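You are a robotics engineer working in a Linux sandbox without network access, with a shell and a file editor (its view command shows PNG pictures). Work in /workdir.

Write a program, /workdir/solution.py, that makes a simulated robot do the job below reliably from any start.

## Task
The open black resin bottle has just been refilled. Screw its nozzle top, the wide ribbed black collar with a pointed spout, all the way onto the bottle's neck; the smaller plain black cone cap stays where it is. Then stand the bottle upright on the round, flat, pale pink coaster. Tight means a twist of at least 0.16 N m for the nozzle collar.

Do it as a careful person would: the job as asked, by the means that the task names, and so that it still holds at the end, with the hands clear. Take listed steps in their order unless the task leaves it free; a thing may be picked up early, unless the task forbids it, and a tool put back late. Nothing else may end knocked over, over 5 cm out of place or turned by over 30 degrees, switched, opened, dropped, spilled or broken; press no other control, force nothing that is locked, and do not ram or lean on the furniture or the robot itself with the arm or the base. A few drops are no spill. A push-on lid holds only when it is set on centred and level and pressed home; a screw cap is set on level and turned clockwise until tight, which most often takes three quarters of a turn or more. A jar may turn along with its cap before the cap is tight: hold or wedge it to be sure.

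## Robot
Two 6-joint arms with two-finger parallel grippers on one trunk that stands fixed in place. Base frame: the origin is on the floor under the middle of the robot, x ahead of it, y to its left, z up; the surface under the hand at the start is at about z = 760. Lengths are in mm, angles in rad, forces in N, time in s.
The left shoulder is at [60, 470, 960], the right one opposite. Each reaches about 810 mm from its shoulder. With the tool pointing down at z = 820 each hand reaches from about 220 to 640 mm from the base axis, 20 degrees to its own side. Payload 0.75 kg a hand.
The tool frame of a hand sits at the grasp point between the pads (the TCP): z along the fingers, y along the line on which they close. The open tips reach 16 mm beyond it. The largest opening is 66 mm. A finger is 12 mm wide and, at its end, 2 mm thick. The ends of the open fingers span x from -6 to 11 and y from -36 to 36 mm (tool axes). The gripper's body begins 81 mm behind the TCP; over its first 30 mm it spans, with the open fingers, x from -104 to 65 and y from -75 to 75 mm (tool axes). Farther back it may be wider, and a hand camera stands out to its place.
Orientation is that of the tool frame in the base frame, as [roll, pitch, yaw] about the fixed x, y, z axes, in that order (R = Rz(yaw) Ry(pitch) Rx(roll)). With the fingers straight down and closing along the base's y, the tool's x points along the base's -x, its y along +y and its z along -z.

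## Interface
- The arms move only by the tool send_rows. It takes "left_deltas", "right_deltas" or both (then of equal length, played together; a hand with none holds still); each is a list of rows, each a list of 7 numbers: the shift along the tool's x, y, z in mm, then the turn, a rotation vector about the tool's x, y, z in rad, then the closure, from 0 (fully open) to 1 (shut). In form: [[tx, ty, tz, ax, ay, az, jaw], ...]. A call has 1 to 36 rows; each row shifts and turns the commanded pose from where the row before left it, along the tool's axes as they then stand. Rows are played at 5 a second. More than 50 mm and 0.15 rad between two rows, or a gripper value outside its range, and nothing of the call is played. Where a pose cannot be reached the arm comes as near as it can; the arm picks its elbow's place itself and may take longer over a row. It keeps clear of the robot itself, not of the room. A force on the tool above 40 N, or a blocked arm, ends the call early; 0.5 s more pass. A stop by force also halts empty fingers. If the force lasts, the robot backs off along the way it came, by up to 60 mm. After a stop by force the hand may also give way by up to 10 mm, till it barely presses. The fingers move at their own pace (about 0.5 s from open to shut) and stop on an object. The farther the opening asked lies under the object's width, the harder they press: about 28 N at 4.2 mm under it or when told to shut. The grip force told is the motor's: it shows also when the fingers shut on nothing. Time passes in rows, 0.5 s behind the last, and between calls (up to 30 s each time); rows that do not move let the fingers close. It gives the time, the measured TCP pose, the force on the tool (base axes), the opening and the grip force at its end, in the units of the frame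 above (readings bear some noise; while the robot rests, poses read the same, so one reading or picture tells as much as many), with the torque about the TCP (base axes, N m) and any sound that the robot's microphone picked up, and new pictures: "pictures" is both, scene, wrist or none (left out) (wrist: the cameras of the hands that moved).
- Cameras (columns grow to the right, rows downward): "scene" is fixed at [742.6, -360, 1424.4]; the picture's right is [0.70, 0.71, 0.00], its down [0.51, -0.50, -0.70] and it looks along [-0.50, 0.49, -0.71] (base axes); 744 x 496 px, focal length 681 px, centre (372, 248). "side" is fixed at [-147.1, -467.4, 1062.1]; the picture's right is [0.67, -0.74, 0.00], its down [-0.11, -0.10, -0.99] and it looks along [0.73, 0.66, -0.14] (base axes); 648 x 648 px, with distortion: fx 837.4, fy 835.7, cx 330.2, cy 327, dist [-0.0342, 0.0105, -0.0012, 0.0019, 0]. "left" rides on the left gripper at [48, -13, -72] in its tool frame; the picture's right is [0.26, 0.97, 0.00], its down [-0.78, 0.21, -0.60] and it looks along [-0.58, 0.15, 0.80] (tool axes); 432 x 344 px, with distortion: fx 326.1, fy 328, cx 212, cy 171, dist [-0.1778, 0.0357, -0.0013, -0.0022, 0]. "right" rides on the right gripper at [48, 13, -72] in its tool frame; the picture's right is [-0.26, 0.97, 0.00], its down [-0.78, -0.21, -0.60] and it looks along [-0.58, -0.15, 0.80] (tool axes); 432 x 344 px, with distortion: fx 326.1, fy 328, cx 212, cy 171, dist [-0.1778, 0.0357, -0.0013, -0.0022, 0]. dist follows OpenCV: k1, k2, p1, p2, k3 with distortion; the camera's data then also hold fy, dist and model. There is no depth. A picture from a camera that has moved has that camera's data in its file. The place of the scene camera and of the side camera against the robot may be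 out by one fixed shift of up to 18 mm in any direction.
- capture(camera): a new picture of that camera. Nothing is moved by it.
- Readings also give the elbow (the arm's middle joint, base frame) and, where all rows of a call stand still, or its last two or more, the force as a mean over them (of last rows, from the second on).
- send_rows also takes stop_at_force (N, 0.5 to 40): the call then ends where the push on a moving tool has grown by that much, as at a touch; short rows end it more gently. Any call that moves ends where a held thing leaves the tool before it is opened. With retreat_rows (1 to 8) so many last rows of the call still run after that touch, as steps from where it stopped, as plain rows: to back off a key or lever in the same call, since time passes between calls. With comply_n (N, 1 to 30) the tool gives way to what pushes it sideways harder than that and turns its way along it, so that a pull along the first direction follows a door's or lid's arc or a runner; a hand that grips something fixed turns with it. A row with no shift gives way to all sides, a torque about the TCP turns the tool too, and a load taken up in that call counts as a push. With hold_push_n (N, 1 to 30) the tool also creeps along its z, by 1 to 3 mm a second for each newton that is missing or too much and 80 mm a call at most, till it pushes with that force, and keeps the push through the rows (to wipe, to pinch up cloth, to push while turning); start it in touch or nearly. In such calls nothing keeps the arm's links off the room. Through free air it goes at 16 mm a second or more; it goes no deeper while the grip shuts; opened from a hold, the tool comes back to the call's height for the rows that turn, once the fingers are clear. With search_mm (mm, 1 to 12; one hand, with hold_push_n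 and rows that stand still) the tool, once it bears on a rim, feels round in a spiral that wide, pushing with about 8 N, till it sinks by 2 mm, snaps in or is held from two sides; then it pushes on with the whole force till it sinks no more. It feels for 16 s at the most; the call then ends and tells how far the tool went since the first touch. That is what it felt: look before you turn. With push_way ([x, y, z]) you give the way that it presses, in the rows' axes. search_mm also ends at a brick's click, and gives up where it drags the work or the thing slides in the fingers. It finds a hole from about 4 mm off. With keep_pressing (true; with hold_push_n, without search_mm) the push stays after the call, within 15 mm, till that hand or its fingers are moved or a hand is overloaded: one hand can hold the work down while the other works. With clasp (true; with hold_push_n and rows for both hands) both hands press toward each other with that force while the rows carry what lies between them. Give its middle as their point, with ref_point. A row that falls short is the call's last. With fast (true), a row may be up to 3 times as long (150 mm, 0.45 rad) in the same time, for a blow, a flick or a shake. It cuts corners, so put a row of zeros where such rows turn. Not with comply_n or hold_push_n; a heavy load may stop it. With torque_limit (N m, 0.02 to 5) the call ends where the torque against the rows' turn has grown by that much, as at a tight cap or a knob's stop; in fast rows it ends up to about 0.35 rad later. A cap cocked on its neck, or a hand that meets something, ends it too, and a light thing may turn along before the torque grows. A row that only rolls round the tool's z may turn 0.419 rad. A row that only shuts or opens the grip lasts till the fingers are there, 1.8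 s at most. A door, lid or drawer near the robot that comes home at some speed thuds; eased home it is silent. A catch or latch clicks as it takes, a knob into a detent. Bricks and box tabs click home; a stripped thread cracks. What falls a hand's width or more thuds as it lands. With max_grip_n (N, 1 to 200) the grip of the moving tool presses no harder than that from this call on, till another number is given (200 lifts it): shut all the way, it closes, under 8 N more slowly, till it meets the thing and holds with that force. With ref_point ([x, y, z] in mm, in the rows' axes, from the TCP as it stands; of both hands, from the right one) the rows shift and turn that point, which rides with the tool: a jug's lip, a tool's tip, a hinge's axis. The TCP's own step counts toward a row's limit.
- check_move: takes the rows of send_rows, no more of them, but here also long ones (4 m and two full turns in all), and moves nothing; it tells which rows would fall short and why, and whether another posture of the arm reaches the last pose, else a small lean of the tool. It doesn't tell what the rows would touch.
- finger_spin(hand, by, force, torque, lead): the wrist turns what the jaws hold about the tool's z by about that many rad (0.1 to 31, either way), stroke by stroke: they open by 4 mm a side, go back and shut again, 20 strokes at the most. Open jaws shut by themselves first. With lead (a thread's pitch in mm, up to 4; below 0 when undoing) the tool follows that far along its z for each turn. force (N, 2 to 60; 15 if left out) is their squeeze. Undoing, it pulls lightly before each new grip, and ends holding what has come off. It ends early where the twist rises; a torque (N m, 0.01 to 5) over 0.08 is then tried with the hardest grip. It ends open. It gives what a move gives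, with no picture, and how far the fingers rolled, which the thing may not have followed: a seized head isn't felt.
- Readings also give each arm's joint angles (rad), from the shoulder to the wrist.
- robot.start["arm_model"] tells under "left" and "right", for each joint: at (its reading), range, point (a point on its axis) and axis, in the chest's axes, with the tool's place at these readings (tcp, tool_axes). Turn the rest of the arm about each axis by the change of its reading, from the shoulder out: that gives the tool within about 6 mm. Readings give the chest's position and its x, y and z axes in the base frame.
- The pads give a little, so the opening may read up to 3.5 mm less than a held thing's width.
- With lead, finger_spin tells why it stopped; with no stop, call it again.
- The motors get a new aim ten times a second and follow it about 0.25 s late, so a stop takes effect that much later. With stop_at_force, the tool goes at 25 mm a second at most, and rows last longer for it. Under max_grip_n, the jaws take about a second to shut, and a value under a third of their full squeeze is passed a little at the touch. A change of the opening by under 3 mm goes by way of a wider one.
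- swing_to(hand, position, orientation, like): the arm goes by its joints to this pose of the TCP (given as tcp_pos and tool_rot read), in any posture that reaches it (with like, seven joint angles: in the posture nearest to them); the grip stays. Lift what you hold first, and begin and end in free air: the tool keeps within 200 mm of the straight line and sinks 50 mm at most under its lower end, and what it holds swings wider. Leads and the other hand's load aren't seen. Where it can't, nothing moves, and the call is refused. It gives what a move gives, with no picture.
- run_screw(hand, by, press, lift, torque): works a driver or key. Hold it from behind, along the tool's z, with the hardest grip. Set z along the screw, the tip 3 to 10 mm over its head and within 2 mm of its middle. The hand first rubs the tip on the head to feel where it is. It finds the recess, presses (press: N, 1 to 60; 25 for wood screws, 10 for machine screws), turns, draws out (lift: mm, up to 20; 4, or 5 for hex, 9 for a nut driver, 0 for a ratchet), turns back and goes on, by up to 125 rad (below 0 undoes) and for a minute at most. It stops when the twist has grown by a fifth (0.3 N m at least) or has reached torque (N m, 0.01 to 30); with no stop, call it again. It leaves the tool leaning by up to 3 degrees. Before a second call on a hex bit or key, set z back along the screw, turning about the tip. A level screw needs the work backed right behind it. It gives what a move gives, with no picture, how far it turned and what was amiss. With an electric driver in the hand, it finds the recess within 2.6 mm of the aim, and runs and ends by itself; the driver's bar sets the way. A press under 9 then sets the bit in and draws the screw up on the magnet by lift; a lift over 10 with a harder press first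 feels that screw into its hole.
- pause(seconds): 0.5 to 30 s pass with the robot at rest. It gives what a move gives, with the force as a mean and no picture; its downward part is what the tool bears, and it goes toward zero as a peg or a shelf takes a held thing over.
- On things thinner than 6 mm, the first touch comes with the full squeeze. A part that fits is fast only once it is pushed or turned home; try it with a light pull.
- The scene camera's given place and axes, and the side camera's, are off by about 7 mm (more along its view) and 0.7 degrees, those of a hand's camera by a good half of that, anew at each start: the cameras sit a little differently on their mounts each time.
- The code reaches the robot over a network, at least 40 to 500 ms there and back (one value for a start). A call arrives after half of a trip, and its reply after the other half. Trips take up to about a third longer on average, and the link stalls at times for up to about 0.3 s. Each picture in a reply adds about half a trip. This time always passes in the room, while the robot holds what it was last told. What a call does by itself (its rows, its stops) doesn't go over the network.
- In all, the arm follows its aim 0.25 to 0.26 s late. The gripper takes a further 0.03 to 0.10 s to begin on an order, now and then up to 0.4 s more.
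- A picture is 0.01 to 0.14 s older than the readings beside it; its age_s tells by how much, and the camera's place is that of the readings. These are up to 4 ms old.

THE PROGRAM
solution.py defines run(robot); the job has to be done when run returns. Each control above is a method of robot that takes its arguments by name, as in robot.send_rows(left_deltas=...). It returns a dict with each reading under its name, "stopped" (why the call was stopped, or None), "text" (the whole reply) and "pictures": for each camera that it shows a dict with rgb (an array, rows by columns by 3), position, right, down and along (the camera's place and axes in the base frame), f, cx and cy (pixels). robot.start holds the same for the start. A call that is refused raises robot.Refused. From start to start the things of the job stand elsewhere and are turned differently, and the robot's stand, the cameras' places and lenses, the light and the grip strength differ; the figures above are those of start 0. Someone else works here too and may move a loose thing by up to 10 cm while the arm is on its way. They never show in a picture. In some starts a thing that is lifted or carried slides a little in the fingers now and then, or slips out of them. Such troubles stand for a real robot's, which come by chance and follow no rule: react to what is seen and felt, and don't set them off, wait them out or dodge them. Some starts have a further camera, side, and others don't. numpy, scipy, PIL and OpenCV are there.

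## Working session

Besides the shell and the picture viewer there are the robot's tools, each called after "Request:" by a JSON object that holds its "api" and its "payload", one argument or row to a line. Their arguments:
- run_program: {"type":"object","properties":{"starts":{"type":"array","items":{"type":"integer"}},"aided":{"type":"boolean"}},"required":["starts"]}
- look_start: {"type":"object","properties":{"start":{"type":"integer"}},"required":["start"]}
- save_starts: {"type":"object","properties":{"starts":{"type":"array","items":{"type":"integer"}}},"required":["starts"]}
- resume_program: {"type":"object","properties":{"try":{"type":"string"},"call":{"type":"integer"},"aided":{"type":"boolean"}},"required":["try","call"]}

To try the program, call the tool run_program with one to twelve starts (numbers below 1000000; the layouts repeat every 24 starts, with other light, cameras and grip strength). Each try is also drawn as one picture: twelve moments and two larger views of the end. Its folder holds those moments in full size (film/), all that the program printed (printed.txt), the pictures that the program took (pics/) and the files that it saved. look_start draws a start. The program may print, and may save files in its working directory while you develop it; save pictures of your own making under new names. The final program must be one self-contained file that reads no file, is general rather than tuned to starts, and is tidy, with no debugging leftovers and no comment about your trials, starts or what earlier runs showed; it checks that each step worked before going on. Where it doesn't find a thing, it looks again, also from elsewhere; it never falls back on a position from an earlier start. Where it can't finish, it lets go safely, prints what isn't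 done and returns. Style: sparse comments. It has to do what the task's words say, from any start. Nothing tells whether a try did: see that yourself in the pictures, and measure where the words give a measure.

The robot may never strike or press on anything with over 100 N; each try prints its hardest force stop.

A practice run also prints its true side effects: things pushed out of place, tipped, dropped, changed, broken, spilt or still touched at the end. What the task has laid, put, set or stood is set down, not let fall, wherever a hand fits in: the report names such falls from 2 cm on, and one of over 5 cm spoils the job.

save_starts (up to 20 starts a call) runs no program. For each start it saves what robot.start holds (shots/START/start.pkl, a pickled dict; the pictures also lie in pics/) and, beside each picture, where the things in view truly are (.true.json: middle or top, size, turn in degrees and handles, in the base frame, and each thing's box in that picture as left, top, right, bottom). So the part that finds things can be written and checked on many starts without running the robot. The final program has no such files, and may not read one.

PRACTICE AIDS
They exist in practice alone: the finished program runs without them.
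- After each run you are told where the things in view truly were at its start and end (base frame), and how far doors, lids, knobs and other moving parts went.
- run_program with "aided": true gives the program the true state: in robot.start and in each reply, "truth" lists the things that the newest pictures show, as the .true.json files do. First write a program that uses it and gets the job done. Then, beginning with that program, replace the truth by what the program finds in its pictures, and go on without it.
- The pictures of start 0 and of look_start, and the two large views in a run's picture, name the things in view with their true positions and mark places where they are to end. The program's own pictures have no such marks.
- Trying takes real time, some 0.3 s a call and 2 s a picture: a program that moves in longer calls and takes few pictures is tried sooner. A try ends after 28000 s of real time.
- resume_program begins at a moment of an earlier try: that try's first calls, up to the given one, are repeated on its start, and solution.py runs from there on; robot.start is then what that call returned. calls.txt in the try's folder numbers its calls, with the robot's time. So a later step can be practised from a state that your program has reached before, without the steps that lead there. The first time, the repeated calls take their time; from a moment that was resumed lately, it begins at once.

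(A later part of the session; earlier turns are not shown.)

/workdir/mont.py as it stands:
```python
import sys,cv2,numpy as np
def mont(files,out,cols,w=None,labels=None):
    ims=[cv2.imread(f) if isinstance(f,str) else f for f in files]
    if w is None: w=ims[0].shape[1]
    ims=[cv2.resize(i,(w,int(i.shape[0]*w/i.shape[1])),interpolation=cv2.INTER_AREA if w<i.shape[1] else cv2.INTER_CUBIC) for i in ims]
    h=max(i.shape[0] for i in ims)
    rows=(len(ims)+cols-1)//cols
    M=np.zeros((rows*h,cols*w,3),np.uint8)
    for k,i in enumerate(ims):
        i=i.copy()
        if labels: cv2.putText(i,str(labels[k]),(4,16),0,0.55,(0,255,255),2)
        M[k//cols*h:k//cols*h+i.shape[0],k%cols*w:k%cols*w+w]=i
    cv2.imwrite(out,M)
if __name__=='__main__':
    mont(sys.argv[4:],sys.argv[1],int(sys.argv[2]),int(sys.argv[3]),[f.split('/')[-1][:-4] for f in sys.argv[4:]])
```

```bash
cd /workdir && cat src/20_things.py src/30_rig.py
```

```text
class Shape:
    """A round thing, given by its profile: (radius, height) from the foot to the top."""

    def __init__(self, name, profile, black=True):
        self.name, self.black = name, black
        self.profile = np.array(profile, float)
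        self.radius, self.height = self.profile.max(0)
        around = np.linspace(0, 2 * np.pi, 60, endpoint=False)
        self.spokes = np.c_[np.cos(around), np.sin(around), 0 * around]
        self.rings = self.profile[:, :1, None] * self.spokes + self.profile[:, 1:, None] * UP
        self.cloud = np.concatenate([np.interp(z, *self.profile.T[::-1]) * self.spokes[::4] + z * UP
                                     for z in np.linspace(0, self.height, 16)])

    def clearance(self, pose):
        return placed(pose, self.rings)[..., 2].min() - BENCH

    def contrast(self, view):
        return view.dark if self.black else view.pale

    def mask(self, view, pose, zoom=1):
        rings = ((view.project(placed(pose, self.rings)) + 0.5) * zoom - 0.5) * 16
        mask = np.zeros(view.size[::-1] * zoom, np.uint8)
        for k in range(len(rings) - 1):
            hull = cv2.convexHull(np.round(rings[k:k + 2].reshape(-1, 2)).astype(np.int32))
            cv2.fillConvexPoly(mask, hull, 1, shift=4)
        return mask

    def outline(self, view, pose):
        """Points on the outline: in space, in the picture, and their outward ways there."""
        eye = (view.pose[:3, 3] - pose[:3, 3]) @ pose[:3, :3]
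        sides = np.diff(np.r_[[[0, 0]], self.profile, [[0, self.height]]], axis=0)
        normals = unit(sides[:, ::-1] * [1, -1])
        points, outward = [], []
        for k, ring in enumerate(self.rings):
            below, above = (n[0] * self.spokes + n[1] * UP for n in normals[k:k + 2])
            rim = (below * (eye - ring)).sum(1) * (above * (eye - ring)).sum(1) < 0
            way = unit(np.cross(np.cross(UP, self.spokes), eye - ring))
            way *= np.sign((way * (below + above)).sum(1))[:, None]
            rim &= np.arange(len(ring)) % max(1, round(14 / self.profile[k, 0])) == 0
            points += list(ring[rim])
            outward += list(way[rim])
        for (radius, z), side, normal in zip(self.profile, sides[1:-1], normals[1:-1]):
            cosine = (normal[0] * radius + normal[1] * (z - eye[2])) / max(normal[0] * np.hypot(*eye[:2]), 1e-6)
            count = int(np.linalg.norm(side) / 2)
            for way in (-1, 1) if abs(cosine) < 1 else ():
                bearing = np.arctan2(eye[1], eye[0]) + way * np.arccos(cosine)
                spoke = np.array([np.cos(bearing), np.sin(bearing), 0])
                points += [(radius + side[0] * t) * spoke + (z + side[1] * t) * UP
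                           for t in (np.arange(count) + 0.5) / max(count, 1)]
                outward += [normal[0] * spoke + normal[1] * UP] * count
        points = placed(pose, np.reshape(points, (-1, 3)))
        pixels = view.project(points)
        ways = unit(view.project(points + 0.1 * np.reshape(outward, (-1, 3)) @ pose[:3, :3].T) - pixels)
        outer = (sample(self.mask(view, pose, 2), (pixels + 1.5 * ways) * 2 + 0.5) == 0) | ~view.shows(pixels)
        return points[outer], pixels[outer], ways[outer]

    def edges(self, view, image, pixels, ways, reach):
        """How far outward of each outline point the picture's edge lies, and whether there is one."""
        offsets = np.arange(-reach - 3, reach + 3.01, 0.5)
        spots = pixels[:, None] + offsets[:, None] * ways[:, None]
        along = ways[:, None, ::-1] * [1, -1]
        values = sum(sample(image, spots + k * along) for k in (-1, 0, 1)) / 3
        inner, outer = values[:, :-10], values[:, 10:]
        rise = values[:, 7:-3] - values[:, 3:-7]
        valid = (inner < 0.45) & (outer - inner > 0.14) & (outer > 1.8 * inner) & view.shows(spots[:, 5:-5], 3)
        peak = valid[:, 1:-1] & (rise[:, 1:-1] >= rise[:, :-2]) & (rise[:, 1:-1] > rise[:, 2:])
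        merit = peak * rise[:, 1:-1] / (1 + (offsets[6:-6] / reach) ** 2)
        best, each = merit.argmax(1), np.arange(len(pixels))
        before, top, after = (rise[each, best + k] for k in range(3))
        fine = 0.25 * (after - before) / np.maximum(2 * top - before - after, 1e-6)
        return offsets[best + 6] + np.clip(fine, -0.5, 0.5), merit[each, best] > 0.04

    def fit(self, views, pose, spread=(20, 20, 0, 0, 0, 0), reaches=(6, 4, 2.5, 1.5, 1, 0.5), axes=np.eye(3)):
        """Moves pose, as far as spread allows along and about axes, until the outline lies on the edges."""
        start, images = pose, [self.contrast(view) for view in views]
        axes = np.kron(np.eye(2), axes)
        prior = axes @ np.diag(np.maximum(spread, 1e-5) ** -2.0) @ axes.T
        for reach in reaches:
            normal, pull = prior.copy(), -prior @ gap(pose, start)
            for view, image in zip(views, images):
                points, pixels, ways = self.outline(view, pose)
                if not view.shows(pixels).any():
                    continue
                scale = view.focal[0] / np.linalg.norm(points.mean(0) - view.pose[:3, 3])
                offset, found = self.edges(view, image, pixels, ways, max(2, round(reach * scale)))
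                levers = points - pose[:3, 3]
                jacobian = slopes(lambda d: (view.project(points + d[:3] + np.cross(d[3:], levers)) * ways).sum(1), 6)[1]
                noise = np.hypot(0.7, 0.7 * scale)
                weight = found / (1 + (offset / max(0.7, 0.5 * reach * scale)) ** 2) ** 2 / noise ** 2
                normal += jacobian.T @ (jacobian * weight[:, None])
                pull += jacobian.T @ (weight * offset)
            pose = nudged(pose, np.linalg.solve(normal, pull))
        return pose

    def evidence(self, view, pose):
        """The shares of the outline that the picture confirms and that it contradicts."""
        points, pixels, ways = self.outline(view, pose)
        shown = view.shows(pixels, 4)
        if not shown.any():
            return 0.0, 0.0
        image = self.contrast(view)
        scale = view.focal[0] / np.linalg.norm(points.mean(0) - view.pose[:3, 3])
        slack = max(0.9, 0.8 * scale)
        offset, found = self.edges(view, image, pixels, ways, round(2 * slack))
        good = shown & found & (np.abs(offset) < slack)
        bad = shown & ~good & (sample(image, pixels - (slack + 1) * ways) > 0.6)
        return good.mean(), bad.mean()

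    def merit(self, views, pose):
        doubt = 2 if self.black else 1
        return sum(max(good - doubt * bad, -0.5) for good, bad in (self.evidence(view, pose) for view in views))

    def filled(self, view, points):
        pixels = view.project(points)
        return np.where(view.shows(pixels), np.clip(2 - sample(self.contrast(view), pixels) / 0.3, 0, 1), 0.5)

    def standing_score(self, view, feet, _):
        toward = unit((view.pose[:3, 3] - feet) * [1, 1, 0])
        spokes = [np.cos(bearing) * toward + np.sin(bearing) * np.cross(UP, toward)
                  for bearing in np.linspace(-1, 1, 9) * (1.6 if self.black else 2.8)]
        inner, outer = (self.filled(view, feet + 3 * UP + (self.radius + by) * np.array(spokes)) for by in (-3, 4))
        spine = [self.filled(view, feet + z * UP) for z in np.linspace(0.1, 0.9, 6) * self.height]
        return np.mean(inner - outer, 0) * np.mean(spine, 0)

    def lying_score(self, view, feet, axis):
        across, score = unit(np.cross(axis, view.pose[:3, 3] - feet)), 0
        for z in np.linspace(0.06, 0.9, 8) * self.height:
            radius = np.interp(z, *self.profile.T[::-1])
            for by, sign in ((max(radius - 3, 0), 1), (radius + 5, -1)):
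                score += sign * sum(self.filled(view, feet + z * axis + way * by * across) for way in (-1, 1)) / 16
        return score

    def candidates(self, view, lying):
        """Poses in which this thing may stand or lie, by one picture."""
        cells = CELLS[::3, ::3]
        middles = np.dstack([cells, np.full(cells.shape[:2], BENCH + (self.radius if lying else 0.2 * self.height))])
        filled = self.filled(view, middles)
        likely = (filled > 0.55) & (ndimage.minimum_filter(filled, int(1.5 * self.radius)) < 0.1)
        turns = [pointing(heading, 0) for heading in range(0, 360, 10)] if lying else [np.eye(3)]
        scores = np.zeros((len(turns), *likely.shape))
        for score, axes in zip(scores, turns):
            feet = middles[likely] - 0.2 * self.height * axes[:, 2]
            score[likely] = (self.lying_score if lying else self.standing_score)(view, feet, axes[:, 2])
        score, best = scores.max(0), scores.argmax(0)
        peaks = map(tuple, np.argwhere((score == ndimage.maximum_filter(score, 9)) & (score > 0.35)))
        return [frame(turns[best[peak]], middles[peak] - 0.2 * self.height * turns[best[peak]][:, 2])
                for peak in sorted(peaks, key=lambda peak: -score[peak])[:4]]

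    def refit(self, views, pose, reaches=(6, 4, 2.5, 1.5, 1, 0.5)):
        """The merit and the pose that fits best near this one, with a leaning toward standing upright."""
        fits = []
        if pose[2, 2] > 0.9:
            fits.append((1.0, self.fit(views, frame(np.eye(3), pose[:3, 3]), reaches=reaches)))
        if pose[2, 2] < 0.9 or self.black and len(views) > 1:
            fits.append((0.8 if fits else 1.0, self.fit(views, pose, (20, 20, 2, 0.1, 0.1, 0.3), reaches)))
        return max(((weight * self.merit(views, fit), fit) for weight, fit in fits), key=lambda pair: pair[0])

    def search(self, views):
        """The merit and the pose that these pictures support best, anywhere on the bench."""
        fits = [(0, None)]
        for lying in (False, True):
            found = [self.refit([view], pose, (5, 2.5, 1)) for view in views for pose in self.candidates(view, lying)]
            poses = []
            for _, pose in sorted(found, key=lambda pair: -pair[0]):
                if len(poses) < 4 and all(np.linalg.norm(pose - other) > 8 for other in poses):
                    poses.append(pose)
            fits += [self.refit(views, pose, (4, 2.5, 1.5, 1)) for pose in poses]
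            best = max(fits, key=lambda pair: pair[0])
            if best[0] > 0.3 * len(views) or not self.black:
                break
        return best


BOTTLE = Shape("bottle", [(19.3, 0), (20.1, 2.5), (20.1, 77.2), (19.1, 80.3), (17, 82.5), (11.1, 89), (11.1, 103)])
NOZZLE = Shape("nozzle top", [(14.1, 0), (14.1, 22.1), (8.6, 24.5), (8.6, 30.8), (9.7, 31.4), (9.7, 33),
                              (7.2, 35), (2, 67.3)])
CLOSED_BOTTLE = Shape("closed bottle", np.r_[BOTTLE.profile[:-2], [[12, 88]], NOZZLE.profile + [0, 88.5]])
COASTER = Shape("coaster", [(44.7, 4.5), (44.7, 6)], black=False)


SHOULDER, ROLL = np.eye(6)[[1, 5]]


class Rig:
    """Moves the arms by their true poses and takes pictures."""

    BACK_OFF = Arm.PLAY + np.array([7, 18, 10, 12, 12, 10]) / 1000

    def __init__(self, robot):
        self.robot, self.reply = robot, robot.start
        self.arms = {name: Arm(name, robot.start) for name in ("left", "right")}
        self.calibration = Calibration(list(self.arms.values()))
        self.first = {name: View(name, picture, self.arms.get(name))
                      for name, picture in robot.start["pictures"].items()}
        self.fixed = [name for name in self.first if name not in self.arms]

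    def look(self, name, calibrate=True):
        view = View(name, self.robot.capture(camera=name)["pictures"][name], self.arms.get(name))
        if not view.arm:
            view.pose = self.first[name].pose
        elif calibrate:
            self.calibration.add(view)
        return view

    def take(self, reply):
        self.reply = reply
        for arm in self.arms.values():
            arm.read(reply)
        return reply

    @staticmethod
    def rows(arm, aims):
        rows = []
        for aim in aims:
            way = arm.chain((aim + arm.aim) / 2)[1] @ (aim - arm.aim)
            count = int(max(np.linalg.norm(way[:3]) / 46, np.linalg.norm(way[3:]) / 0.14)) + 1
            for between in np.linspace(arm.aim, aim, count + 1)[1:]:
                step = np.linalg.inv(arm.chain(arm.aim)[0]) @ arm.chain(between)[0]
                rows.append(np.round([*step[:3, 3], *turn_vector(step[:3, :3]), arm.jaw], 7).tolist())
                arm.aim = between
        return rows

    def play(self, paths, **options):
        """Sends each arm's aim through its joint values; tells whether all rows were played."""
        rows = {arm: self.rows(arm, aims) for arm, aims in paths.items()}
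        length = max(map(len, rows.values()))
        rows = {arm.name + "_deltas": own + [[0] * 6 + [arm.jaw]] * (length - len(own)) for arm, own in rows.items()}
        for first in range(0, length, 36):
            reply = self.take(self.robot.send_rows(**{key: own[first:first + 36] for key, own in rows.items()},
                                                   **options))
            if reply["stopped"] or any("out of reach" in key for key in reply):
                for arm in paths:
                    arm.aim = arm.q.copy()
                return False
        return True

    @staticmethod
    def lead(arm, path):
        """Aims that lead each joint along its path by as much as it lags."""
        q, lag, aims = arm.q, arm.q - arm.aim, []
        for target in path:
            q, lag = target, np.clip(lag - 6 * (target - q), arm.lag, arm.lag + arm.PLAY)
            aims.append(q - lag)
        return aims

    @staticmethod
    def joints(arm, pose, seed):
        q = arm.solve(pose, seed)
        if q is None:
            raise Trouble(f"the {arm.name} hand cannot reach {np.round(pose[:3, 3])}")
        return q

    def line(self, arm, poses, step):
        """Aims that carry the tool straight through these true poses."""
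        q, path = arm.q, []
        for pose in poses:
            origin = arm.tool(q)
            way = gap(pose, origin)
            count = int(max(np.linalg.norm(way[:3]) / step, np.linalg.norm(way[3:]) / min(0.11, step / 60))) + 1
            for share in np.arange(1, count + 1) / count:
                q = self.joints(arm, nudged(origin, way * share), q)
                path.append(q)
        return self.lead(arm, path)

    def drive(self, arm, aims, **options):
        if not self.play({arm: aims}, **options):
            raise Trouble(f"the {arm.name} hand was stopped: {self.reply['stopped'] or 'out of reach'}")

    def move(self, arm, *poses, step=20, **options):
        self.drive(arm, self.line(arm, poses, step), **options)

    def settle(self, arm, pose, within=1.0):
        """Backs off and comes again, all joints turning forward, until the tool rests at this pose."""
        q = self.joints(arm, pose, arm.q)
        for attempt in range(7):
            self.drive(arm, [q - arm.lag - self.BACK_OFF * share for share in (.5, 1, 1, .8, .6, .4, .2, .1, 0)])
            arm.lag += (arm.q - q) / (1.5 + 0.7 * attempt)
            miss = gap(arm.tool(), pose)
            dbg('   settle', arm.name, miss * [1, 1, 1, 57, 57, 57], (arm.q - arm.aim) * 1000)
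            if np.linalg.norm(miss * [1, 1, 0.4, 30, 30, 10]) < within * 1.18 ** attempt:
                return
        raise Trouble(f"the {arm.name} hand does not come to rest where it should")

    def swing(self, arm, q):
        pose, like = arm.chain(q)[0], np.zeros(7)
        like[arm.used] = q
        reply = self.take(self.robot.swing_to(
            hand=arm.name, position=pose[:3, 3].tolist(), like=like.tolist(),
            orientation=Rotation.from_matrix(pose[:3, :3]).as_euler("xyz").tolist()))
        arm.aim, arm.lag = arm.q.copy() if reply["stopped"] else q, arm.LAG.copy()
        if reply["stopped"]:
            raise Trouble(f"the {arm.name} hand was stopped: {reply['stopped']}")

    @staticmethod
    def ascent(arm, q):
        """The path on which the shoulder alone lifts the hand over everything on the bench."""
        path = [q]
        while arm.tool(path[-1])[2, 3] < BENCH + 200 and len(path) < 25:
            path.append(path[-1] - 0.035 * SHOULDER)
        return path

    def rise(self, arm):
        path = self.ascent(arm, arm.q)[1:]
        if path:
            self.drive(arm, self.lead(arm, path))

    def travel(self, arm, q):
        path = self.ascent(arm, q)[::-1]
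        self.rise(arm)
        self.swing(arm, path[0] - 0.02 * SHOULDER)
        self.drive(arm, self.lead(arm, path + path[-1:]))

    def grip(self, arm, opening, **options):
        arm.jaw = 1 - opening / 66
        self.drive(arm, [arm.aim] * 3, **options)
```

```bash
cd /workdir && cat src/40_bench.py
```

```text
def box(*spans):
    sides = [np.linspace(low, high, int((high - low) / 12) + 2) for low, high in spans]
    return np.stack(np.meshgrid(*sides), -1).reshape(-1, 3)


# The open hand as points in the tool frame: fingers, then rail, cameras and wrist.
FINGERS = np.array([[x, side * y, z] for side in (-1, 1) for z in np.linspace(16, -80, 9)
                    for x in (-10 + z / 6, 12 - z / 6) for y in (33, 41 - z / 3)])
BODY = np.r_[box((-30, 30), (-75, 75), (-111, -81)), box((35, 65), (-28, 28), (-90, -72)),
             box((-110, -60), (-22, 22), (-135, -96)), box((-30, 30), (-30, 30), (-230, -111))]
HAND = np.r_[FINGERS, BODY]

# Tool places of the left hand with heading, pitch and roll; the right hand mirrors them.
SURVEY = [((300, 300, 1020), 20, 95, 0), ((480, 200, 990), 33, 55, 130), ((380, 160, 960), 15, 65, 0),
          ((420, 200, 1050), -30, 100, 0), ((500, 260, 980), 100, 85, 0), ((330, 170, 970), 55, 100, 0)]


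def grasp_at(height, pitch, depth):
    """A tool pose in a thing's frame: aimed at its axis at this height, with the TCP so far beyond."""
    axes = pointing(0, pitch)
    return frame(axes, height * UP + depth * axes[:, 2])


STEADYING = [grasp_at(67, 8, -5)]
CARRYING = [grasp_at(42, 28, 5), grasp_at(54, 18, 5), grasp_at(67, 8, 3)]
COLLAR = [grasp_at(12, pitch, -9) for pitch in (90, 70, 55, 45, 37, 15, -10, -30)]


def retreat(pose):
    return shifted(pose, 35 * UP - 35 * pose[:3, 2])


def upright(pose):
    return pose[2, 2] > 0.995


def apart(pose, other):
    return np.linalg.norm(pose[:2, 3] - other[:2, 3])


class Bench:
    """Knows where things are, and picks them up and sets them down."""

    HOVER = 15.0

    def __init__(self, rig):
        self.rig, self.arms = rig, list(rig.arms.values())
        self.places, self.bare = {}, None

    def other(self, arm):
        return next(other for other in self.arms if other is not arm)

    @staticmethod
    def survey_pose(arm, station):
        (x, y, z), heading, pitch, roll = station
        return frame(pointing(-arm.side * heading, pitch, -arm.side * roll), [x, arm.side * y, z])

    def park(self, arm):
        q = self.rig.joints(arm, self.survey_pose(arm, SURVEY[0]), None)
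        if np.abs(q - arm.q).max() > 0.1:
            self.rig.travel(arm, q)

    def crowded(self, arm, q):
        hand = cKDTree(placed(self.other(arm).tool(), HAND))
        return any(hand.query(placed(arm.tool(on_way), HAND))[0].min() < 35 for on_way in self.rig.ascent(arm, q))

    def travel(self, arm, q):
        """Moves over the top of everything, after the other hand has made room if it is free to."""
        other = self.other(arm)
        if not other.load and self.crowded(arm, q):
            self.park(other)
        try:
            self.rig.travel(arm, q)
        except self.rig.robot.Refused:
            self.park(arm if other.load else other)
            self.rig.travel(arm, q)

    def survey(self):
        rig, views = self.rig, []
        for station in SURVEY:
            paths = {arm: rig.line(arm, [self.survey_pose(arm, station)], 30) for arm in self.arms}
            if rig.play({arm: aims + aims[-1:] * 2 for arm, aims in paths.items()}):
                views += [rig.look(name, calibrate=False) for name in rig.arms]
        return views

    def calibrate(self):
        calibration = self.rig.calibration
        calibration.rebuild([view for view in self.rig.first.values() if view not in calibration.views] + self.survey())
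        dbg('ties', [calibration.ties(arm) for arm in self.arms])
        for arm in self.arms:
            if calibration.ties(arm) < 6:
                cells = CELLS[calibration.bare_bench()]
                if not len(cells):
                    raise Trouble("the bench was not recognised")
                near = cells[arm.distance(cells) <= np.percentile(arm.distance(cells), 40)].mean(0)
                calibration.rebuild(self.look_around(arm, standing(near), calibrate=False))
                self.park(arm)
                dbg('ties', [calibration.ties(arm) for arm in self.arms])
        if min(map(calibration.ties, self.arms)) < 3:
            raise Trouble("the cameras could not be calibrated")
        bare = ndimage.binary_closing(calibration.bare_bench(), iterations=3)
        for shape in (BOTTLE, NOZZLE, COASTER):
            if not self.spot(shape, calibration.views[-16:]):
                raise Trouble(f"the {shape.name} was not found")
            bare |= np.linalg.norm(CELLS - self.places[shape][:2, 3], axis=-1) < shape.radius + 12
        self.bare = bare

    def watch(self, arm, place, swerve=0, pitch=70, distance=340):
        """Turns a hand's camera to a place."""
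        point, ahead = np.r_[place[:2, 3], BENCH + 40], [48 - 0.41 * distance, 0, 0.91 * distance - 72]
        for change in (0, -15, 15, -30, 30):
            axes = pointing(arm.heading(point) + swerve, pitch + change)
            q = arm.solve(frame(axes, np.maximum(point - axes @ ahead, [-np.inf, -np.inf, BENCH + 215])))
            if q is not None and q[4] > 0.3 and not self.crowded(arm, q):
                try:
                    return self.rig.travel(arm, q)
                except self.rig.robot.Refused:
                    continue
        self.park(arm)

    def look_around(self, arm, place, calibrate=True):
        views = []
        if not self.other(arm).load:
            self.park(self.other(arm))
        for swerve, pitch, distance in ((-30, 70, 400), (0, 55, 470), (35, 70, 400), (10, 85, 320), (0, 70, 360)):
            self.watch(arm, place, swerve, pitch, distance)
            views.append(self.rig.look(arm.name, calibrate))
        return views

    def pictures(self):
        return [self.rig.look(name) for name in (*self.rig.arms, *self.rig.fixed)]

    def spot(self, shape, views):
        """Notes where these pictures show a thing; tells whether they do."""
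        merit, pose = shape.refit(views, self.places[shape]) if shape in self.places else (0, None)
        dbg('track', shape.name, merit, pose is not None and (pose[:3, 3], pose[:3, 2], np.array([shape.evidence(view, pose) for view in views[-4:]]).ravel()))
        if merit < 0.45:
            merit, pose = shape.search(views)
            dbg('search', shape.name, merit, pose is not None and (pose[:3, 3], pose[:3, 2], np.array([shape.evidence(view, pose) for view in views[-4:]]).ravel()))
            if merit < 0.75:
                return False
        self.places[shape] = pose
        return True

    def find(self, shape):
        """Sees where a loose thing is, looking from more and more places if need be."""
        rig, free = self.rig, [arm for arm in self.arms if not arm.load]
        if self.spot(shape, self.pictures()):
            return
        for arm in sorted(free, key=lambda arm: arm.distance(self.places[shape][:3, 3])):
            if self.spot(shape, self.look_around(arm, self.places[shape]) + [rig.look(name) for name in rig.fixed]):
                return
            self.park(arm)
        if len(free) < 2 or not self.spot(shape, self.survey() + [rig.look(name) for name in rig.fixed]):
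            raise Trouble(f"the {shape.name} was not found")

    def shift_of(self, shape, views):
        """How far a thing has moved since it was last seen."""
        before = self.places[shape]
        if not self.spot(shape, views):
            raise Trouble(f"the {shape.name} is no longer where it was")
        return np.linalg.norm(gap(self.places[shape], before) * [1, 1, 1, 30, 30, 30])

    def free_place(self, shape, margin):
        """A nearby place on the bare bench; margin tells by how much a place is within what is wanted."""
        bare = self.bare.copy()
        for other, pose in self.places.items():
            if other is not shape:
                bare &= np.linalg.norm(CELLS - pose[:2, 3], axis=-1) > other.radius + 5
        room = ndimage.distance_transform_edt(bare) - shape.radius
        margins = np.minimum(margin(CELLS), room - 28)
        cost = np.linalg.norm(CELLS - self.places[shape][:2, 3], axis=-1) - 25 * np.minimum(margins, 0)
        suits = margins > -20
        if not suits.any():
            raise Trouble(f"there is no free place for the {shape.name}")
        dbg('free place', CELLS[suits][cost[suits].argmin()], margins[suits][cost[suits].argmin()])
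        return standing(CELLS[suits][cost[suits].argmin()])

    def obstacles(self, arm, shape):
        things = [placed(pose, thing.cloud) for thing, pose in self.places.items() if thing.black and thing is not shape]
        hand = placed(self.other(arm).tool(), HAND) if self.other(arm).load else np.zeros((1, 3))
        return cKDTree(np.concatenate([hand, *things]))

    def ways(self, arm, shape, place, grasps):
        """Tool poses with room for the hand that have the thing at place: cost, pose, and joints to come from."""
        obstacles, ways = self.obstacles(arm, shape), []
        for rank, grasp in enumerate(grasps):
            ahead = np.radians(arm.heading(place[:3, 3])) + np.arctan2(*(place @ grasp)[:2, 1])
            for spin in ahead + np.radians(np.arange(0, 360, 10)):
                pose = place @ frame(turn(UP * spin), np.zeros(3)) @ grasp
                if abs(pose[2, 1]) > 0.3 or placed(pose, BODY)[:, 2].min() < BENCH + 3:
                    continue
                q = arm.solve(pose)
                start = None if q is None else arm.solve(retreat(pose), q)
                if start is None or min(np.sign(q[4]) * np.array([q[4], start[4]])) < 0.2:
                    continue
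                room = min(obstacles.query(placed(p, HAND))[0].min() for p in (pose, retreat(pose)))
                if room > 8:
                    cost = 3 * rank + abs(q[3]) + 0.1 * abs(q[5]) + 5 * abs(pose[2, 1]) + max(0, 45 - room) / 15
                    ways.append((cost, pose, start))
        return ways

    def choose(self, arm, shape, place, grasps):
        ways = self.ways(arm, shape, place, grasps)
        if not ways:
            raise Trouble(f"the {arm.name} hand has no way to the {shape.name}'s place")
        dbg('choose', shape.name, len(ways), min(ways, key=lambda way: way[0])[::2])
        return min(ways, key=lambda way: way[0])[1:]

    def pick(self, arm, shape, grasps):
        """Grips a thing, looking on the way whether it is still where it was."""
        rig, before = self.rig, self.places[shape]
        pose, start = self.choose(arm, shape, before, grasps)
        self.travel(arm, start)
        self.watch_other(arm, before)
        if self.shift_of(shape, self.pictures()) < 6:
            rig.move(arm, shifted(pose, self.places[shape][:3, 3] - before[:3, 3] + 8 * UP), step=9)
            if self.shift_of(shape, self.pictures()) < 6:
                return self.close(arm, shape, shifted(pose, self.places[shape][:3, 3] - before[:3, 3]))
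        raise Trouble(f"the {shape.name} has moved")

    def watch_other(self, arm, place):
        if not self.other(arm).load:
            self.watch(self.other(arm), place)

    def close(self, arm, shape, pose):
        self.rig.settle(arm, pose, 1.3)
        self.rig.grip(arm, 0, max_grip_n=200 if shape is NOZZLE else 26)
        dbg('closed', shape.name, arm.opening, self.rig.reply[arm.name + '_gripper_force'])
        if not -4.5 < arm.opening - 2 * shape.radius < 2.5:
            raise Trouble(f"the {arm.name} hand missed the {shape.name}")
        thing = np.linalg.inv(arm.tool()) @ self.places[shape]
        square = turn(np.cross(thing[:3, 2], thing[:3, 2] * [1, 0, 1]))
        arm.load, arm.grasp = shape, np.linalg.inv(frame(square @ thing[:3, :3], thing[:3, 3] * [1, 0, 1]))

    def holds(self, arm):
        """Whether the fingers still have their load."""
        if arm.load:
            self.places[arm.load] = standing(arm.held()[:2, 3])
            if arm.opening < 2 * arm.load.radius - 6:
                arm.load = None
        return arm.load is not None

    def feel(self, arm):
        shape = arm.load
        if not self.holds(arm):
            raise Trouble(f"the {shape.name} slipped out of the {arm.name} hand")

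    def measure(self, arm, views):
        """Sees how the held thing sits in the fingers."""
        self.feel(arm)
        shape, tool, fits = arm.load, arm.tool(), []
        for lean, sunk in ((0, 0), (0, 7), (0, 16), (0.2, 3), (-0.2, 3), (0.4, 3), (-0.4, 3)):
            pose = shifted(tool @ frame(turn([0, lean, 0]), np.zeros(3)) @ np.linalg.inv(arm.grasp), -sunk * UP)
            pose = shape.fit(views, pose, (4, 1, 4, 0.015, 0.1, 0.015), axes=tool[:3, :3])
            fits.append((shape.merit(views, pose) - 0.03 * bool(fits), pose))
        merit, pose = max(fits, key=lambda fit: fit[0])
        dbg('measure', shape.name, np.array([fit[0] for fit in fits]), 'change', gap(np.linalg.inv(tool) @ pose, np.linalg.inv(arm.grasp)) * [1, 1, 1, 57, 57, 57], pose[:3, 3], pose[:2, 2] * 57)
        if merit > 0.2:
            arm.grasp = np.linalg.inv(pose) @ tool

    def lift(self, arm, by):
        self.rig.move(arm, shifted(arm.tool(), by * UP), step=3)

    def carry(self, arm, place):
        """Takes the held thing a leg nearer to place: low and round the other things if it can, else over them."""
        pose, start = self.choose(arm, arm.load, place, [arm.grasp])
        here, goal = arm.tool(), shifted(pose, (self.HOVER - arm.load.clearance(place)) * UP)
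        points = np.r_[HAND, placed(np.linalg.inv(arm.grasp), arm.load.cloud)]
        way, obstacles = gap(goal, here), self.obstacles(arm, arm.load)
        legs = int(np.linalg.norm(way[:2]) / 90) + 1
        for bow in (0, 30, -30, 60, -60, 100, -100) if np.linalg.norm(way[3:5]) < 0.5 else ():
            aside = bow * unit(np.cross(UP, way[:3]))
            route = [shifted(nudged(here, way * share), np.sin(np.pi * share) * aside)
                     for share in np.linspace(0, 1, 6 * legs + 1)]
            room = [obstacles.query(placed(on_way, points))[0].min() for on_way in route]
            if min(room) > np.clip(min(room[0], room[-1]) - 2, 5, 20):
                if all(q is not None and q[4] * arm.q[4] > 0.02 for q in (arm.solve(p, arm.q) for p in route)):
                    dbg('carry', bow, min(room))
                    return self.rig.move(arm, *route[1:7], step=4)
        self.travel(arm, start)
        self.rig.move(arm, goal, step=8)

    def bring(self, arm, place, stand=None):
        """Carries the held thing to place, or onto a stand that may be moved meanwhile, and stands it there."""
        for _ in range(16):
            self.watch_other(arm, arm.held())
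            views = self.pictures()
            self.measure(arm, views)
            seen = not stand or self.spot(stand, views)
            if stand:
                place = shifted(self.places[stand], stand.height * UP)
            height = arm.load.clearance(arm.held())
            if apart(arm.held(), place) < 12 and angle(arm.held()[:3, 2], place[:3, 2]) < 6:
                if not seen:
                    raise Trouble(f"the {stand.name} is no longer where it was")
                return self.set_down(arm, place)
            if height < self.HOVER - 6:
                self.lift(arm, self.HOVER - height)
            else:
                self.carry(arm, place)
        raise Trouble(f"the {arm.load.name} does not arrive at its place")

    def set_down(self, arm, place):
        """Lowers the held thing until it stands at place, and lets go."""
        rig, pose = self.rig, self.choose(arm, arm.load, place, [arm.grasp])[0]
        rig.settle(arm, shifted(pose, 5 * UP), 2.0)
        for _ in range(12):
            height = arm.tool()[2, 3]
            rig.drive(arm, [arm.aim + k * SHOULDER / arm.distance(place[:3, 3]) for k in (1, 2)])
            dbg('   lower', arm.held()[:3, 3], (arm.q - arm.aim) * 1000)
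            if height - arm.tool()[2, 3] < 0.7 and arm.held()[2, 3] < place[2, 3] + 2.5:
                break
        self.places[arm.load] = frame(place[:3, :3], [*arm.held()[:2, 3], place[2, 3]])
        self.release(arm)

    def transfer(self, shape, place, stand=None):
        """Moves a thing to place with whichever hand can; tells whether one can."""
        arms = sorted(self.arms, key=lambda arm: arm.distance(place[:3, 3]) + arm.distance(self.places[shape][:3, 3]))
        for grasp in COLLAR if shape is NOZZLE else CARRYING:
            for arm in arms:
                if self.ways(arm, shape, self.places[shape], [grasp]) and self.ways(arm, shape, place, [grasp]):
                    self.pick(arm, shape, [grasp])
                    self.lift(arm, self.HOVER)
                    self.bring(arm, place, stand)
                    return True
        return False

    def open(self, arm):
        arm.load = None
        if arm.jaw:
            self.rig.grip(arm, min(arm.opening + 6, 66))
            self.rig.grip(arm, 66)

    def release(self, arm):
        """Opens the fingers and draws them clear."""
        self.open(arm)
        if arm.tool()[2, 3] < BENCH + 100 and arm.solve(retreat(arm.tool()), arm.q) is not None:
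            self.rig.move(arm, retreat(arm.tool()), step=10)
        self.rig.rise(arm)
```

```bash
cd /workdir && cat src/50_job.py src/90_debug.py dev/inject.py
```

```text
class Job:
    """The steps of the task, each checked before the next."""

    SEAT = 94.0
    HOME = 88.5
    COLLAR_GRIP = 22.0
    LEAD = 3.7
    TIGHT = 0.24

    def __init__(self, robot):
        self.rig = Rig(robot)
        self.bench = Bench(self.rig)
        self.places = self.bench.places
        self.holder, self.screwer = self.bench.arms
        self.seated, self.turns, self.idle = False, 0.0, []

    def work_margin(self, cells):
        """Positive where one hand can hold the bottle while the other comes from above."""
        holder, screwer = self.holder.distance(cells), self.screwer.distance(cells)
        coaster = np.linalg.norm(cells - self.places[COASTER][:2, 3], axis=-1)
        return np.min([holder - 460, 708 - holder, screwer - 330, 540 - screwer, coaster - 90], 0)

    def nozzle_margin(self, cells):
        return np.minimum(100 - np.abs(self.screwer.distance(cells) - 430), self.away_from(BOTTLE, cells))

    def away_from(self, shape, cells):
        return np.linalg.norm(cells - self.places[shape][:2, 3], axis=-1) - 130 if shape in self.places else np.inf

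    def move_bottle(self, shape):
        place = self.bench.free_place(shape, lambda cells: np.minimum(self.work_margin(cells),
                                                                      self.away_from(NOZZLE, cells)))
        if not self.bench.transfer(shape, place):
            raise Trouble("no hand has a way to the bottle")

    def move_nozzle(self):
        """Stands the nozzle top at a handy place, or failing that lays it there with its spout toward the arm."""
        bench = self.bench
        place = bench.free_place(NOZZLE, self.nozzle_margin)
        lying = frame(pointing(self.screwer.heading(place[:3, 3]) + 180, 0), place[:3, 3] + NOZZLE.radius * UP)
        if not (bench.transfer(NOZZLE, place) or bench.transfer(NOZZLE, lying)):
            raise Trouble("no hand has a way to the nozzle top")

    def arrange(self):
        """Gets bottle and nozzle top to stand where the hands have room to work."""
        for _ in range(5):
            bottle, nozzle = self.places[BOTTLE], self.places[NOZZLE]
            if not upright(bottle) or self.work_margin(bottle[:2, 3]) < -25:
                self.move_bottle(BOTTLE)
            elif apart(bottle, nozzle) < 90 or not self.bench.ways(self.screwer, NOZZLE, nozzle, COLLAR[:1]):
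                self.move_nozzle()
            else:
                return
        raise Trouble("bottle and nozzle top could not be brought between the hands")

    def hold_bottle(self):
        self.bench.pick(self.holder, BOTTLE, STEADYING)
        self.bench.measure(self.holder, self.bench.pictures())

    def sits_well(self):
        nozzle = np.linalg.inv(self.screwer.grasp)
        return angle(nozzle[:3, 2], -UP) < 6 and abs(nozzle[0, 3]) < 5 and 12 < nozzle[2, 3] < 29

    def neck(self, height):
        """A pose on the held bottle's axis, with y toward the screwing arm's shoulder."""
        bottle = self.holder.held()
        across = unit(np.cross(self.screwer.shoulder - bottle[:3, 3], bottle[:3, 2]))
        return frame(np.c_[across, np.cross(bottle[:3, 2], across), bottle[:3, 2]], placed(bottle, height * UP))

    def over_neck(self, aside, toward, lean, above):
        """The tool pose that holds the collar over the rim, shifted and leaning along the line of closing."""
        grasp, side = self.screwer.grasp, self.screwer.side
        axes = turn([-np.radians(lean), 0, 0]) @ turn(UP * np.arctan2(*side * grasp[:2, 1]))
        return self.neck(BOTTLE.height) @ frame(axes, [side * aside, toward, above]) @ grasp

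    def set_on(self):
        """Hooks the low side of the leaning collar over the neck, then rights and lowers it."""
        rig, bench, arm = self.rig, self.bench, self.screwer
        bench.pick(arm, NOZZLE, COLLAR[:1])
        bench.lift(arm, 25)
        bench.measure(arm, [rig.look(arm.name)])
        for aside in (0, 0, 1.5, -1.5, 3, -3):
            if self.sits_well():
                bench.travel(arm, rig.joints(arm, self.over_neck(40, 3.5, 7, 22), None))
                bench.measure(arm, [rig.look(arm.name)])
            if not self.sits_well():
                raise Trouble("the nozzle top sits askew in the fingers")
            rig.move(arm, self.over_neck(aside, 3.5, 7, 22), step=10)
            rig.settle(arm, self.over_neck(aside, 3.5, 7, 6))
            way = ((3.5, 7, -2), (0, 7, -3.5), (-2.5, 7, -5), (-0.5, 3.5, -7.5), (0, 0, -10), (0, 0, -14))
            rig.move(arm, *(self.over_neck(aside, *station) for station in way), step=0.8)
            bench.feel(arm)
            collar = np.linalg.inv(self.neck(self.SEAT)) @ arm.held()
            dbg('seat', collar[:3, 3], collar[:2, 2] * 57, (arm.q - arm.aim) * 1000)
            if collar[2, 3] < 3:
                self.seated, self.turns = True, 0.0
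                return bench.open(arm)
            rig.move(arm, self.over_neck(0, 0, 0, 0), self.over_neck(0, 0, 0, 22), step=3)
        raise Trouble("the nozzle top does not go onto the neck")

    def collar_height(self):
        return max(self.SEAT - self.LEAD * self.turns, self.HOME)

    def twist(self):
        return self.rig.reply[self.screwer.name + "_torque"][2]

    def screw(self, by, **options):
        """Rolls the wrist, following the thread down; tells how many turns it went."""
        arm, before = self.screwer, self.screwer.q[5]
        way = ROLL + SHOULDER * self.LEAD / (2 * np.pi) / arm.distance(arm.tool()[:3, 3])
        self.rig.play({arm: [arm.aim + way * share for share in np.linspace(0, by, int(abs(by) / 0.125) + 2)[1:]]},
                      **options)
        dbg('   screw %.2f' % arm.q[5], self.twist(), self.rig.reply[self.holder.name + '_torque'][2], arm.opening, (np.linalg.inv(self.neck(0)) @ arm.tool())[:3, 3], (arm.q - arm.aim) * 1000)
        return (arm.q[5] - before) / (2 * np.pi)

    def grip_collar(self):
        """Winds the open hand back, notes the wrist's own friction, and shuts it on the collar."""
        rig, arm = self.rig, self.screwer
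        wound_back = frame(pointing(-90, 90, -155), (self.collar_height() + self.COLLAR_GRIP) * UP)
        over = rig.joints(arm, self.neck(15) @ wound_back, None)
        if apart(arm.tool(), self.neck(0)) > 20:
            self.bench.travel(arm, over)
        rig.drive(arm, rig.lead(arm, [np.r_[over[:5], arm.q[5]]] * 3 + [over]))
        rig.settle(arm, self.neck(0) @ wound_back, 0.9)
        for _ in range(3):
            self.screw(0.04)
            self.idle.append(self.twist())
        rig.grip(arm, 0, max_grip_n=200)
        if abs(arm.opening - 2 * NOZZLE.radius + 1) > 3:
            raise Trouble("the collar is not where it should be")

    def stroke(self, tight):
        """Turns the collar as far as the wrist goes, in small steps once it resists; tells whether it is tight."""
        arm, width, twists = self.screwer, self.screwer.opening, []
        while arm.q[5] < 2.75 and arm.opening > width - 1.5 and len(twists) < 10:
            self.turns += self.screw(0.05)
            twists.append(self.twist() - np.median(self.idle))
            if len(twists) >= 3:
                if np.median(twists[-3:]) > tight:
                    dbg('TIGHT after %.2f turns' % self.turns, np.array(twists), self.idle)
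                    return True
                if np.median(twists[-3:]) < 0.15:
                    self.turns += self.screw(2.8 - arm.q[5], torque_limit=0.14)
                    twists = []
        return False

    def tighten(self):
        for _ in range(6):
            self.grip_collar()
            self.bench.feel(self.holder)
            # Fingers that have slid round the collar can't give the full reserve over 0.16 N m.
            if self.stroke(self.TIGHT if self.turns < 1.7 else 0.19):
                if self.turns > 1:
                    self.places[CLOSED_BOTTLE] = self.places.pop(BOTTLE)
                    del self.places[NOZZLE]
                    return
                # Stiff this early, the collar is cocked: back it off.
                self.turns = max(self.turns + self.screw(-2.8 - self.screwer.q[5]), 0)
            self.bench.open(self.screwer)
        raise Trouble("the nozzle top does not get tight")

    def stand_on_coaster(self):
        bench = self.bench
        for _ in range(4):
            bottle, top = self.places[CLOSED_BOTTLE], shifted(self.places[COASTER], COASTER.height * UP)
            dbg('off centre', apart(bottle, top))
            if upright(bottle) and apart(bottle, top) < 14:
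                return
            if not bench.transfer(CLOSED_BOTTLE, top, COASTER):
                self.move_bottle(CLOSED_BOTTLE)
            for shape in (CLOSED_BOTTLE, COASTER):
                bench.find(shape)
        raise Trouble("the bottle does not stand on the coaster")

    def work(self):
        bench = self.bench
        if NOZZLE in self.places:
            if not self.seated:
                self.arrange()
            self.hold_bottle()
            if not self.seated:
                self.set_on()
            self.tighten()
            for arm in (self.screwer, self.holder):
                bench.release(arm)
                bench.park(arm)
        self.stand_on_coaster()
        for arm in bench.arms:
            bench.park(arm)

    def let_go(self):
        """Sets down whatever is held, and takes the hands away."""
        bench = self.bench
        for arm in (self.screwer, self.holder):
            if bench.holds(arm) and arm.load.clearance(arm.held()) > 3:
                if arm.load is NOZZLE:
                    self.rig.rise(arm)
                margin = self.nozzle_margin if arm.load is NOZZLE else lambda cells: 700 - arm.distance(cells)
                bench.bring(arm, bench.free_place(arm.load, margin))
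            bench.release(arm)
            bench.park(arm)

    def look_again(self):
        bench = self.bench
        for shape in list(self.places):
            if shape is not NOZZLE:
                bench.find(shape)
        if NOZZLE in self.places:
            if self.seated:
                self.places[NOZZLE] = shifted(self.places[BOTTLE], self.collar_height() * UP)
            bench.find(NOZZLE)
            self.seated = apart(self.places[NOZZLE], self.places[BOTTLE]) < 5

    def undone(self):
        screwing = ["screwing the nozzle top on"] if CLOSED_BOTTLE not in self.places else []
        return " and ".join(screwing + ["standing the bottle on the coaster"])


def run(robot):
    job = Job(robot)
    for attempt in range(4):
        try:
            if attempt:
                job.let_go()
            if job.bench.bare is None:
                job.bench.calibrate()
            else:
                job.look_again()
            job.work()
            print("The nozzle top is tight and the bottle stands on the coaster.")
            return
        except (Trouble, robot.Refused) as trouble:
            print(f"Starting over, as {trouble}.")
            dbg('TROUBLE', trouble)
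    print(f"Not done: {job.undone()}.")


import pickle as _pk, time as _tm, traceback as _tb, os as _os
np.set_printoptions(precision=2, suppress=True, linewidth=200)
class _Log:
    def __init__(s, robot):
        s.r = robot; s.Refused = robot.Refused; s.old = []; s.truth = {}
        if robot.start['clock'] > 0:
            d, n = open('/workdir/dev/resume.txt').read().split()
            s.old = _pk.load(open(f'/workdir/runs/{d}/log.pkl', 'rb'))[:int(n) + 1]
        s.start = s.old[0][2] if s.old else robot.start
        s.log = [('start', {}, s.start)]
    def __getattr__(s, name):
        def call(**k):
            try:
                if len(s.log) < len(s.old):
                    o = s.old[len(s.log)]; r = o[2]
                    assert o[0] == name and o[1].get('camera') == k.get('camera'), (len(s.log), o[0], name)
                    if 'refused' in r: raise s.Refused(r['refused'])
                else: r = getattr(s.r, name)(**k)
            except s.Refused as e:
                s.log.append((name, k, {'refused': str(e)})); _p('  REFUSED', name, e); raise
            s.log.append((name, k, r))
            known = ('text','clock','tcp_pos','tool_rot','contact_force','mean force','_torque','_opening','gripper_force','joint angles','_elbow','joints allow','chest ','truth','pictures','taken')
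            x = {a[:60]: str(b)[:130] for a, b in r.items() if b and not a.startswith('stopped in') and not any(w in a for w in known)}
            if x: _p('  #%d' % (len(s.log) - 1), name, r.get('clock'), x)
            for t in r.get('truth') or []:
                if t['name'] in ('resin bottle', 'nozzle collar', 'resin coaster') and s.truth.get(t['name']) != t:
                    s.truth[t['name']] = t; _p('  #%d TRUE' % (len(s.log) - 1), *[v for a, v in t.items() if a != 'size'])
            return r
        return call
_F = open('debug.txt', 'w')
def _p(*a): print(*a, file=_F, flush=True)
def dbg(*a):
    _p('#%d' % (len(_L.log) - 1), *a)
    if a[0].split()[0] in ('seat', 'TIGHT', 'off'): print('#%d' % (len(_L.log) - 1), *a[:2])
_run = run
def run(robot):
    global _L
    _L = _Log(robot); t = _tm.time(); c = _tm.process_time()
    try: _run(_L)
    except Exception: print(_tb.format_exc())
    finally:
        _pk.dump(_L.log, open('log.pkl', 'wb')); print('calls %d real %.0f cpu %.0f' % (len(_L.log) - 1, _tm.time() - t, _tm.process_time() - c))
if _os.path.exists('/workdir/dev/inject.py'): exec(open('/workdir/dev/inject.py').read())
def _which():
    return [tuple(round(v) for v in t['centre'][:2]) for t in _L.start.get('truth') or [] if t['name']=='resin bottle']
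_m = Bench.measure; _n = [0]
def _measure(self, arm, views):
    if arm.load is NOZZLE and arm.held()[2, 3] > BENCH + 100 and _n[0] < 1 and _which() and _which()[0] in ((360, -12), (377, -74)):
        _n[0] += 1; dbg('INJECT drop'); self.rig.grip(arm, 36); self.rig.grip(arm, 0)
    return _m(self, arm, views)
Bench.measure = _measure
```

```bash
cd /workdir && mv dev/inject.py dev/inject_drop.py && cat dev/core.py dev/t15.py dev/t16.py dev/t17.py && ls runs
```

```text
import glob,pickle,sys
exec(''.join(open(f).read() for f in sorted(glob.glob('/workdir/src/[1-8]*.py'))))
def dbg(*a): print(*a)
np.set_printoptions(precision=2,suppress=True,linewidth=200)
sys.path.insert(0,'/workdir')
from mont import mont
class Replay:
    class Refused(Exception): pass
    class End(BaseException): pass
    def __init__(s,d,upto=None):
        s.log=pickle.load(open(glob.glob(f'/workdir/runs/{d}'+('' if d[-1]=='/' else '*'))[0]+'/log.pkl','rb'))[:upto];s.start=s.log[0][2];s.k=0
    def __getattr__(s,name):
        def call(**k):
            s.k+=1
            if s.k>=len(s.log) or s.log[s.k][0]!=name or k.get('camera')!=s.log[s.k][1].get('camera'): raise s.End(f'{s.k} {name}')
            r=s.log[s.k][2]
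            if 'refused' in r: raise s.Refused(r['refused'])
            return r
        return call
import pickle,sys,numpy as np,glob
L=pickle.load(open(glob.glob(f'/workdir/runs/{sys.argv[1]}')[0]+'/log.pkl','rb'))
s=sys.argv[4]
for k in range(int(sys.argv[2]),min(int(sys.argv[3]),len(L))):
    n,a,r=L[k]
    if 'left_tcp_pos' not in r: continue
    print(k,n,len(a.get(s+'_deltas',[])),r['clock'],*[r[s+x] for x in('_tcp_pos','_contact_force','_opening','_gripper_force')],[ (k,v) for k,v in r.items() if 'sound' in k or 'heard' in k])
from core import *
import time
R=Replay('007');rig=Rig(R);B=Bench(rig);L,Rr=B.arms
for d in range(380,790,40):
    p=L.shoulder[:2]+d*unit(np.array([410,-620.]))
    o=[]
    for g in CARRYING+STEADYING:
        w=B.ways(L,BOTTLE,standing(p),[g]); b=min(w,key=lambda x:x[0]) if w else None
        o.append('%2d %.2f %.2f'%(len(w),b[0],b[2][4]) if w else '      -      ')
    print(d,*o,sep=' | ')
for shape,gs,lean in ((CLOSED_BOTTLE,CARRYING,0),(NOZZLE,COLLAR,0),(NOZZLE,COLLAR,15)):
  for p in ((340,40),(400,-100),(450,-200)):
    o=[]
    for h in range(0,360,30):
        pl=frame(pointing(h,lean),[*p,BENCH+shape.radius+lean/3])
        o.append('/'.join(''.join(str(k) for k,g in enumerate(gs) if B.ways(a,shape,pl,[g])) for a in (L,Rr)))
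    print(shape.name,lean,p,o)
print([len(B.ways(Rr,NOZZLE,standing((420,-200)),[g])) for g in COLLAR])
from core import *
import time
def load(run,upto=None):
    """calibrated rig + generator of views by call number"""
    R=Replay(run);rig=Rig(R);B=Bench(rig);B.calibrate()
    def views(ks):
        out=[]
        for k in ks:
            n,a,r=R.log[k]
            if n!='capture': continue
            j=max(i for i in range(k) if 'left_tcp_pos' in R.log[i][2]);rig.take(R.log[j][2]);R.k=k-1;out.append(rig.look(a['camera']))
        return out
    return R,rig,B,views
if __name__=='__main__':
    t=time.time();R,rig,B,views=load('016_start1/');print(time.time()-t)
    for ks in (range(114,118),range(118,135),range(135,154),range(154,176)):
        v=views(ks);t=time.time();m,p=CLOSED_BOTTLE.search(v);print(len(v),m,placed(p,51.5*UP),p[:3,2],time.time()-t)
    cv2.imwrite('/workdir/v/a.png',B.bare[::-2,::2].astype(np.uint8)*255)
003_start0
004_start0
004_start10
005_start10
006_start3
007_start4
008_start4
009_start4
010_start4
011_start4
012_start4
013_start4
014_start4
014_start5
015_start11
015_start18
015_start19
015_start4
016_start1
016_start11
016_start2
016_start3
016_start5
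016_start6
016_start7
016_start8
017_start1
017_start4
017_start6
017_start7
017_start8
```

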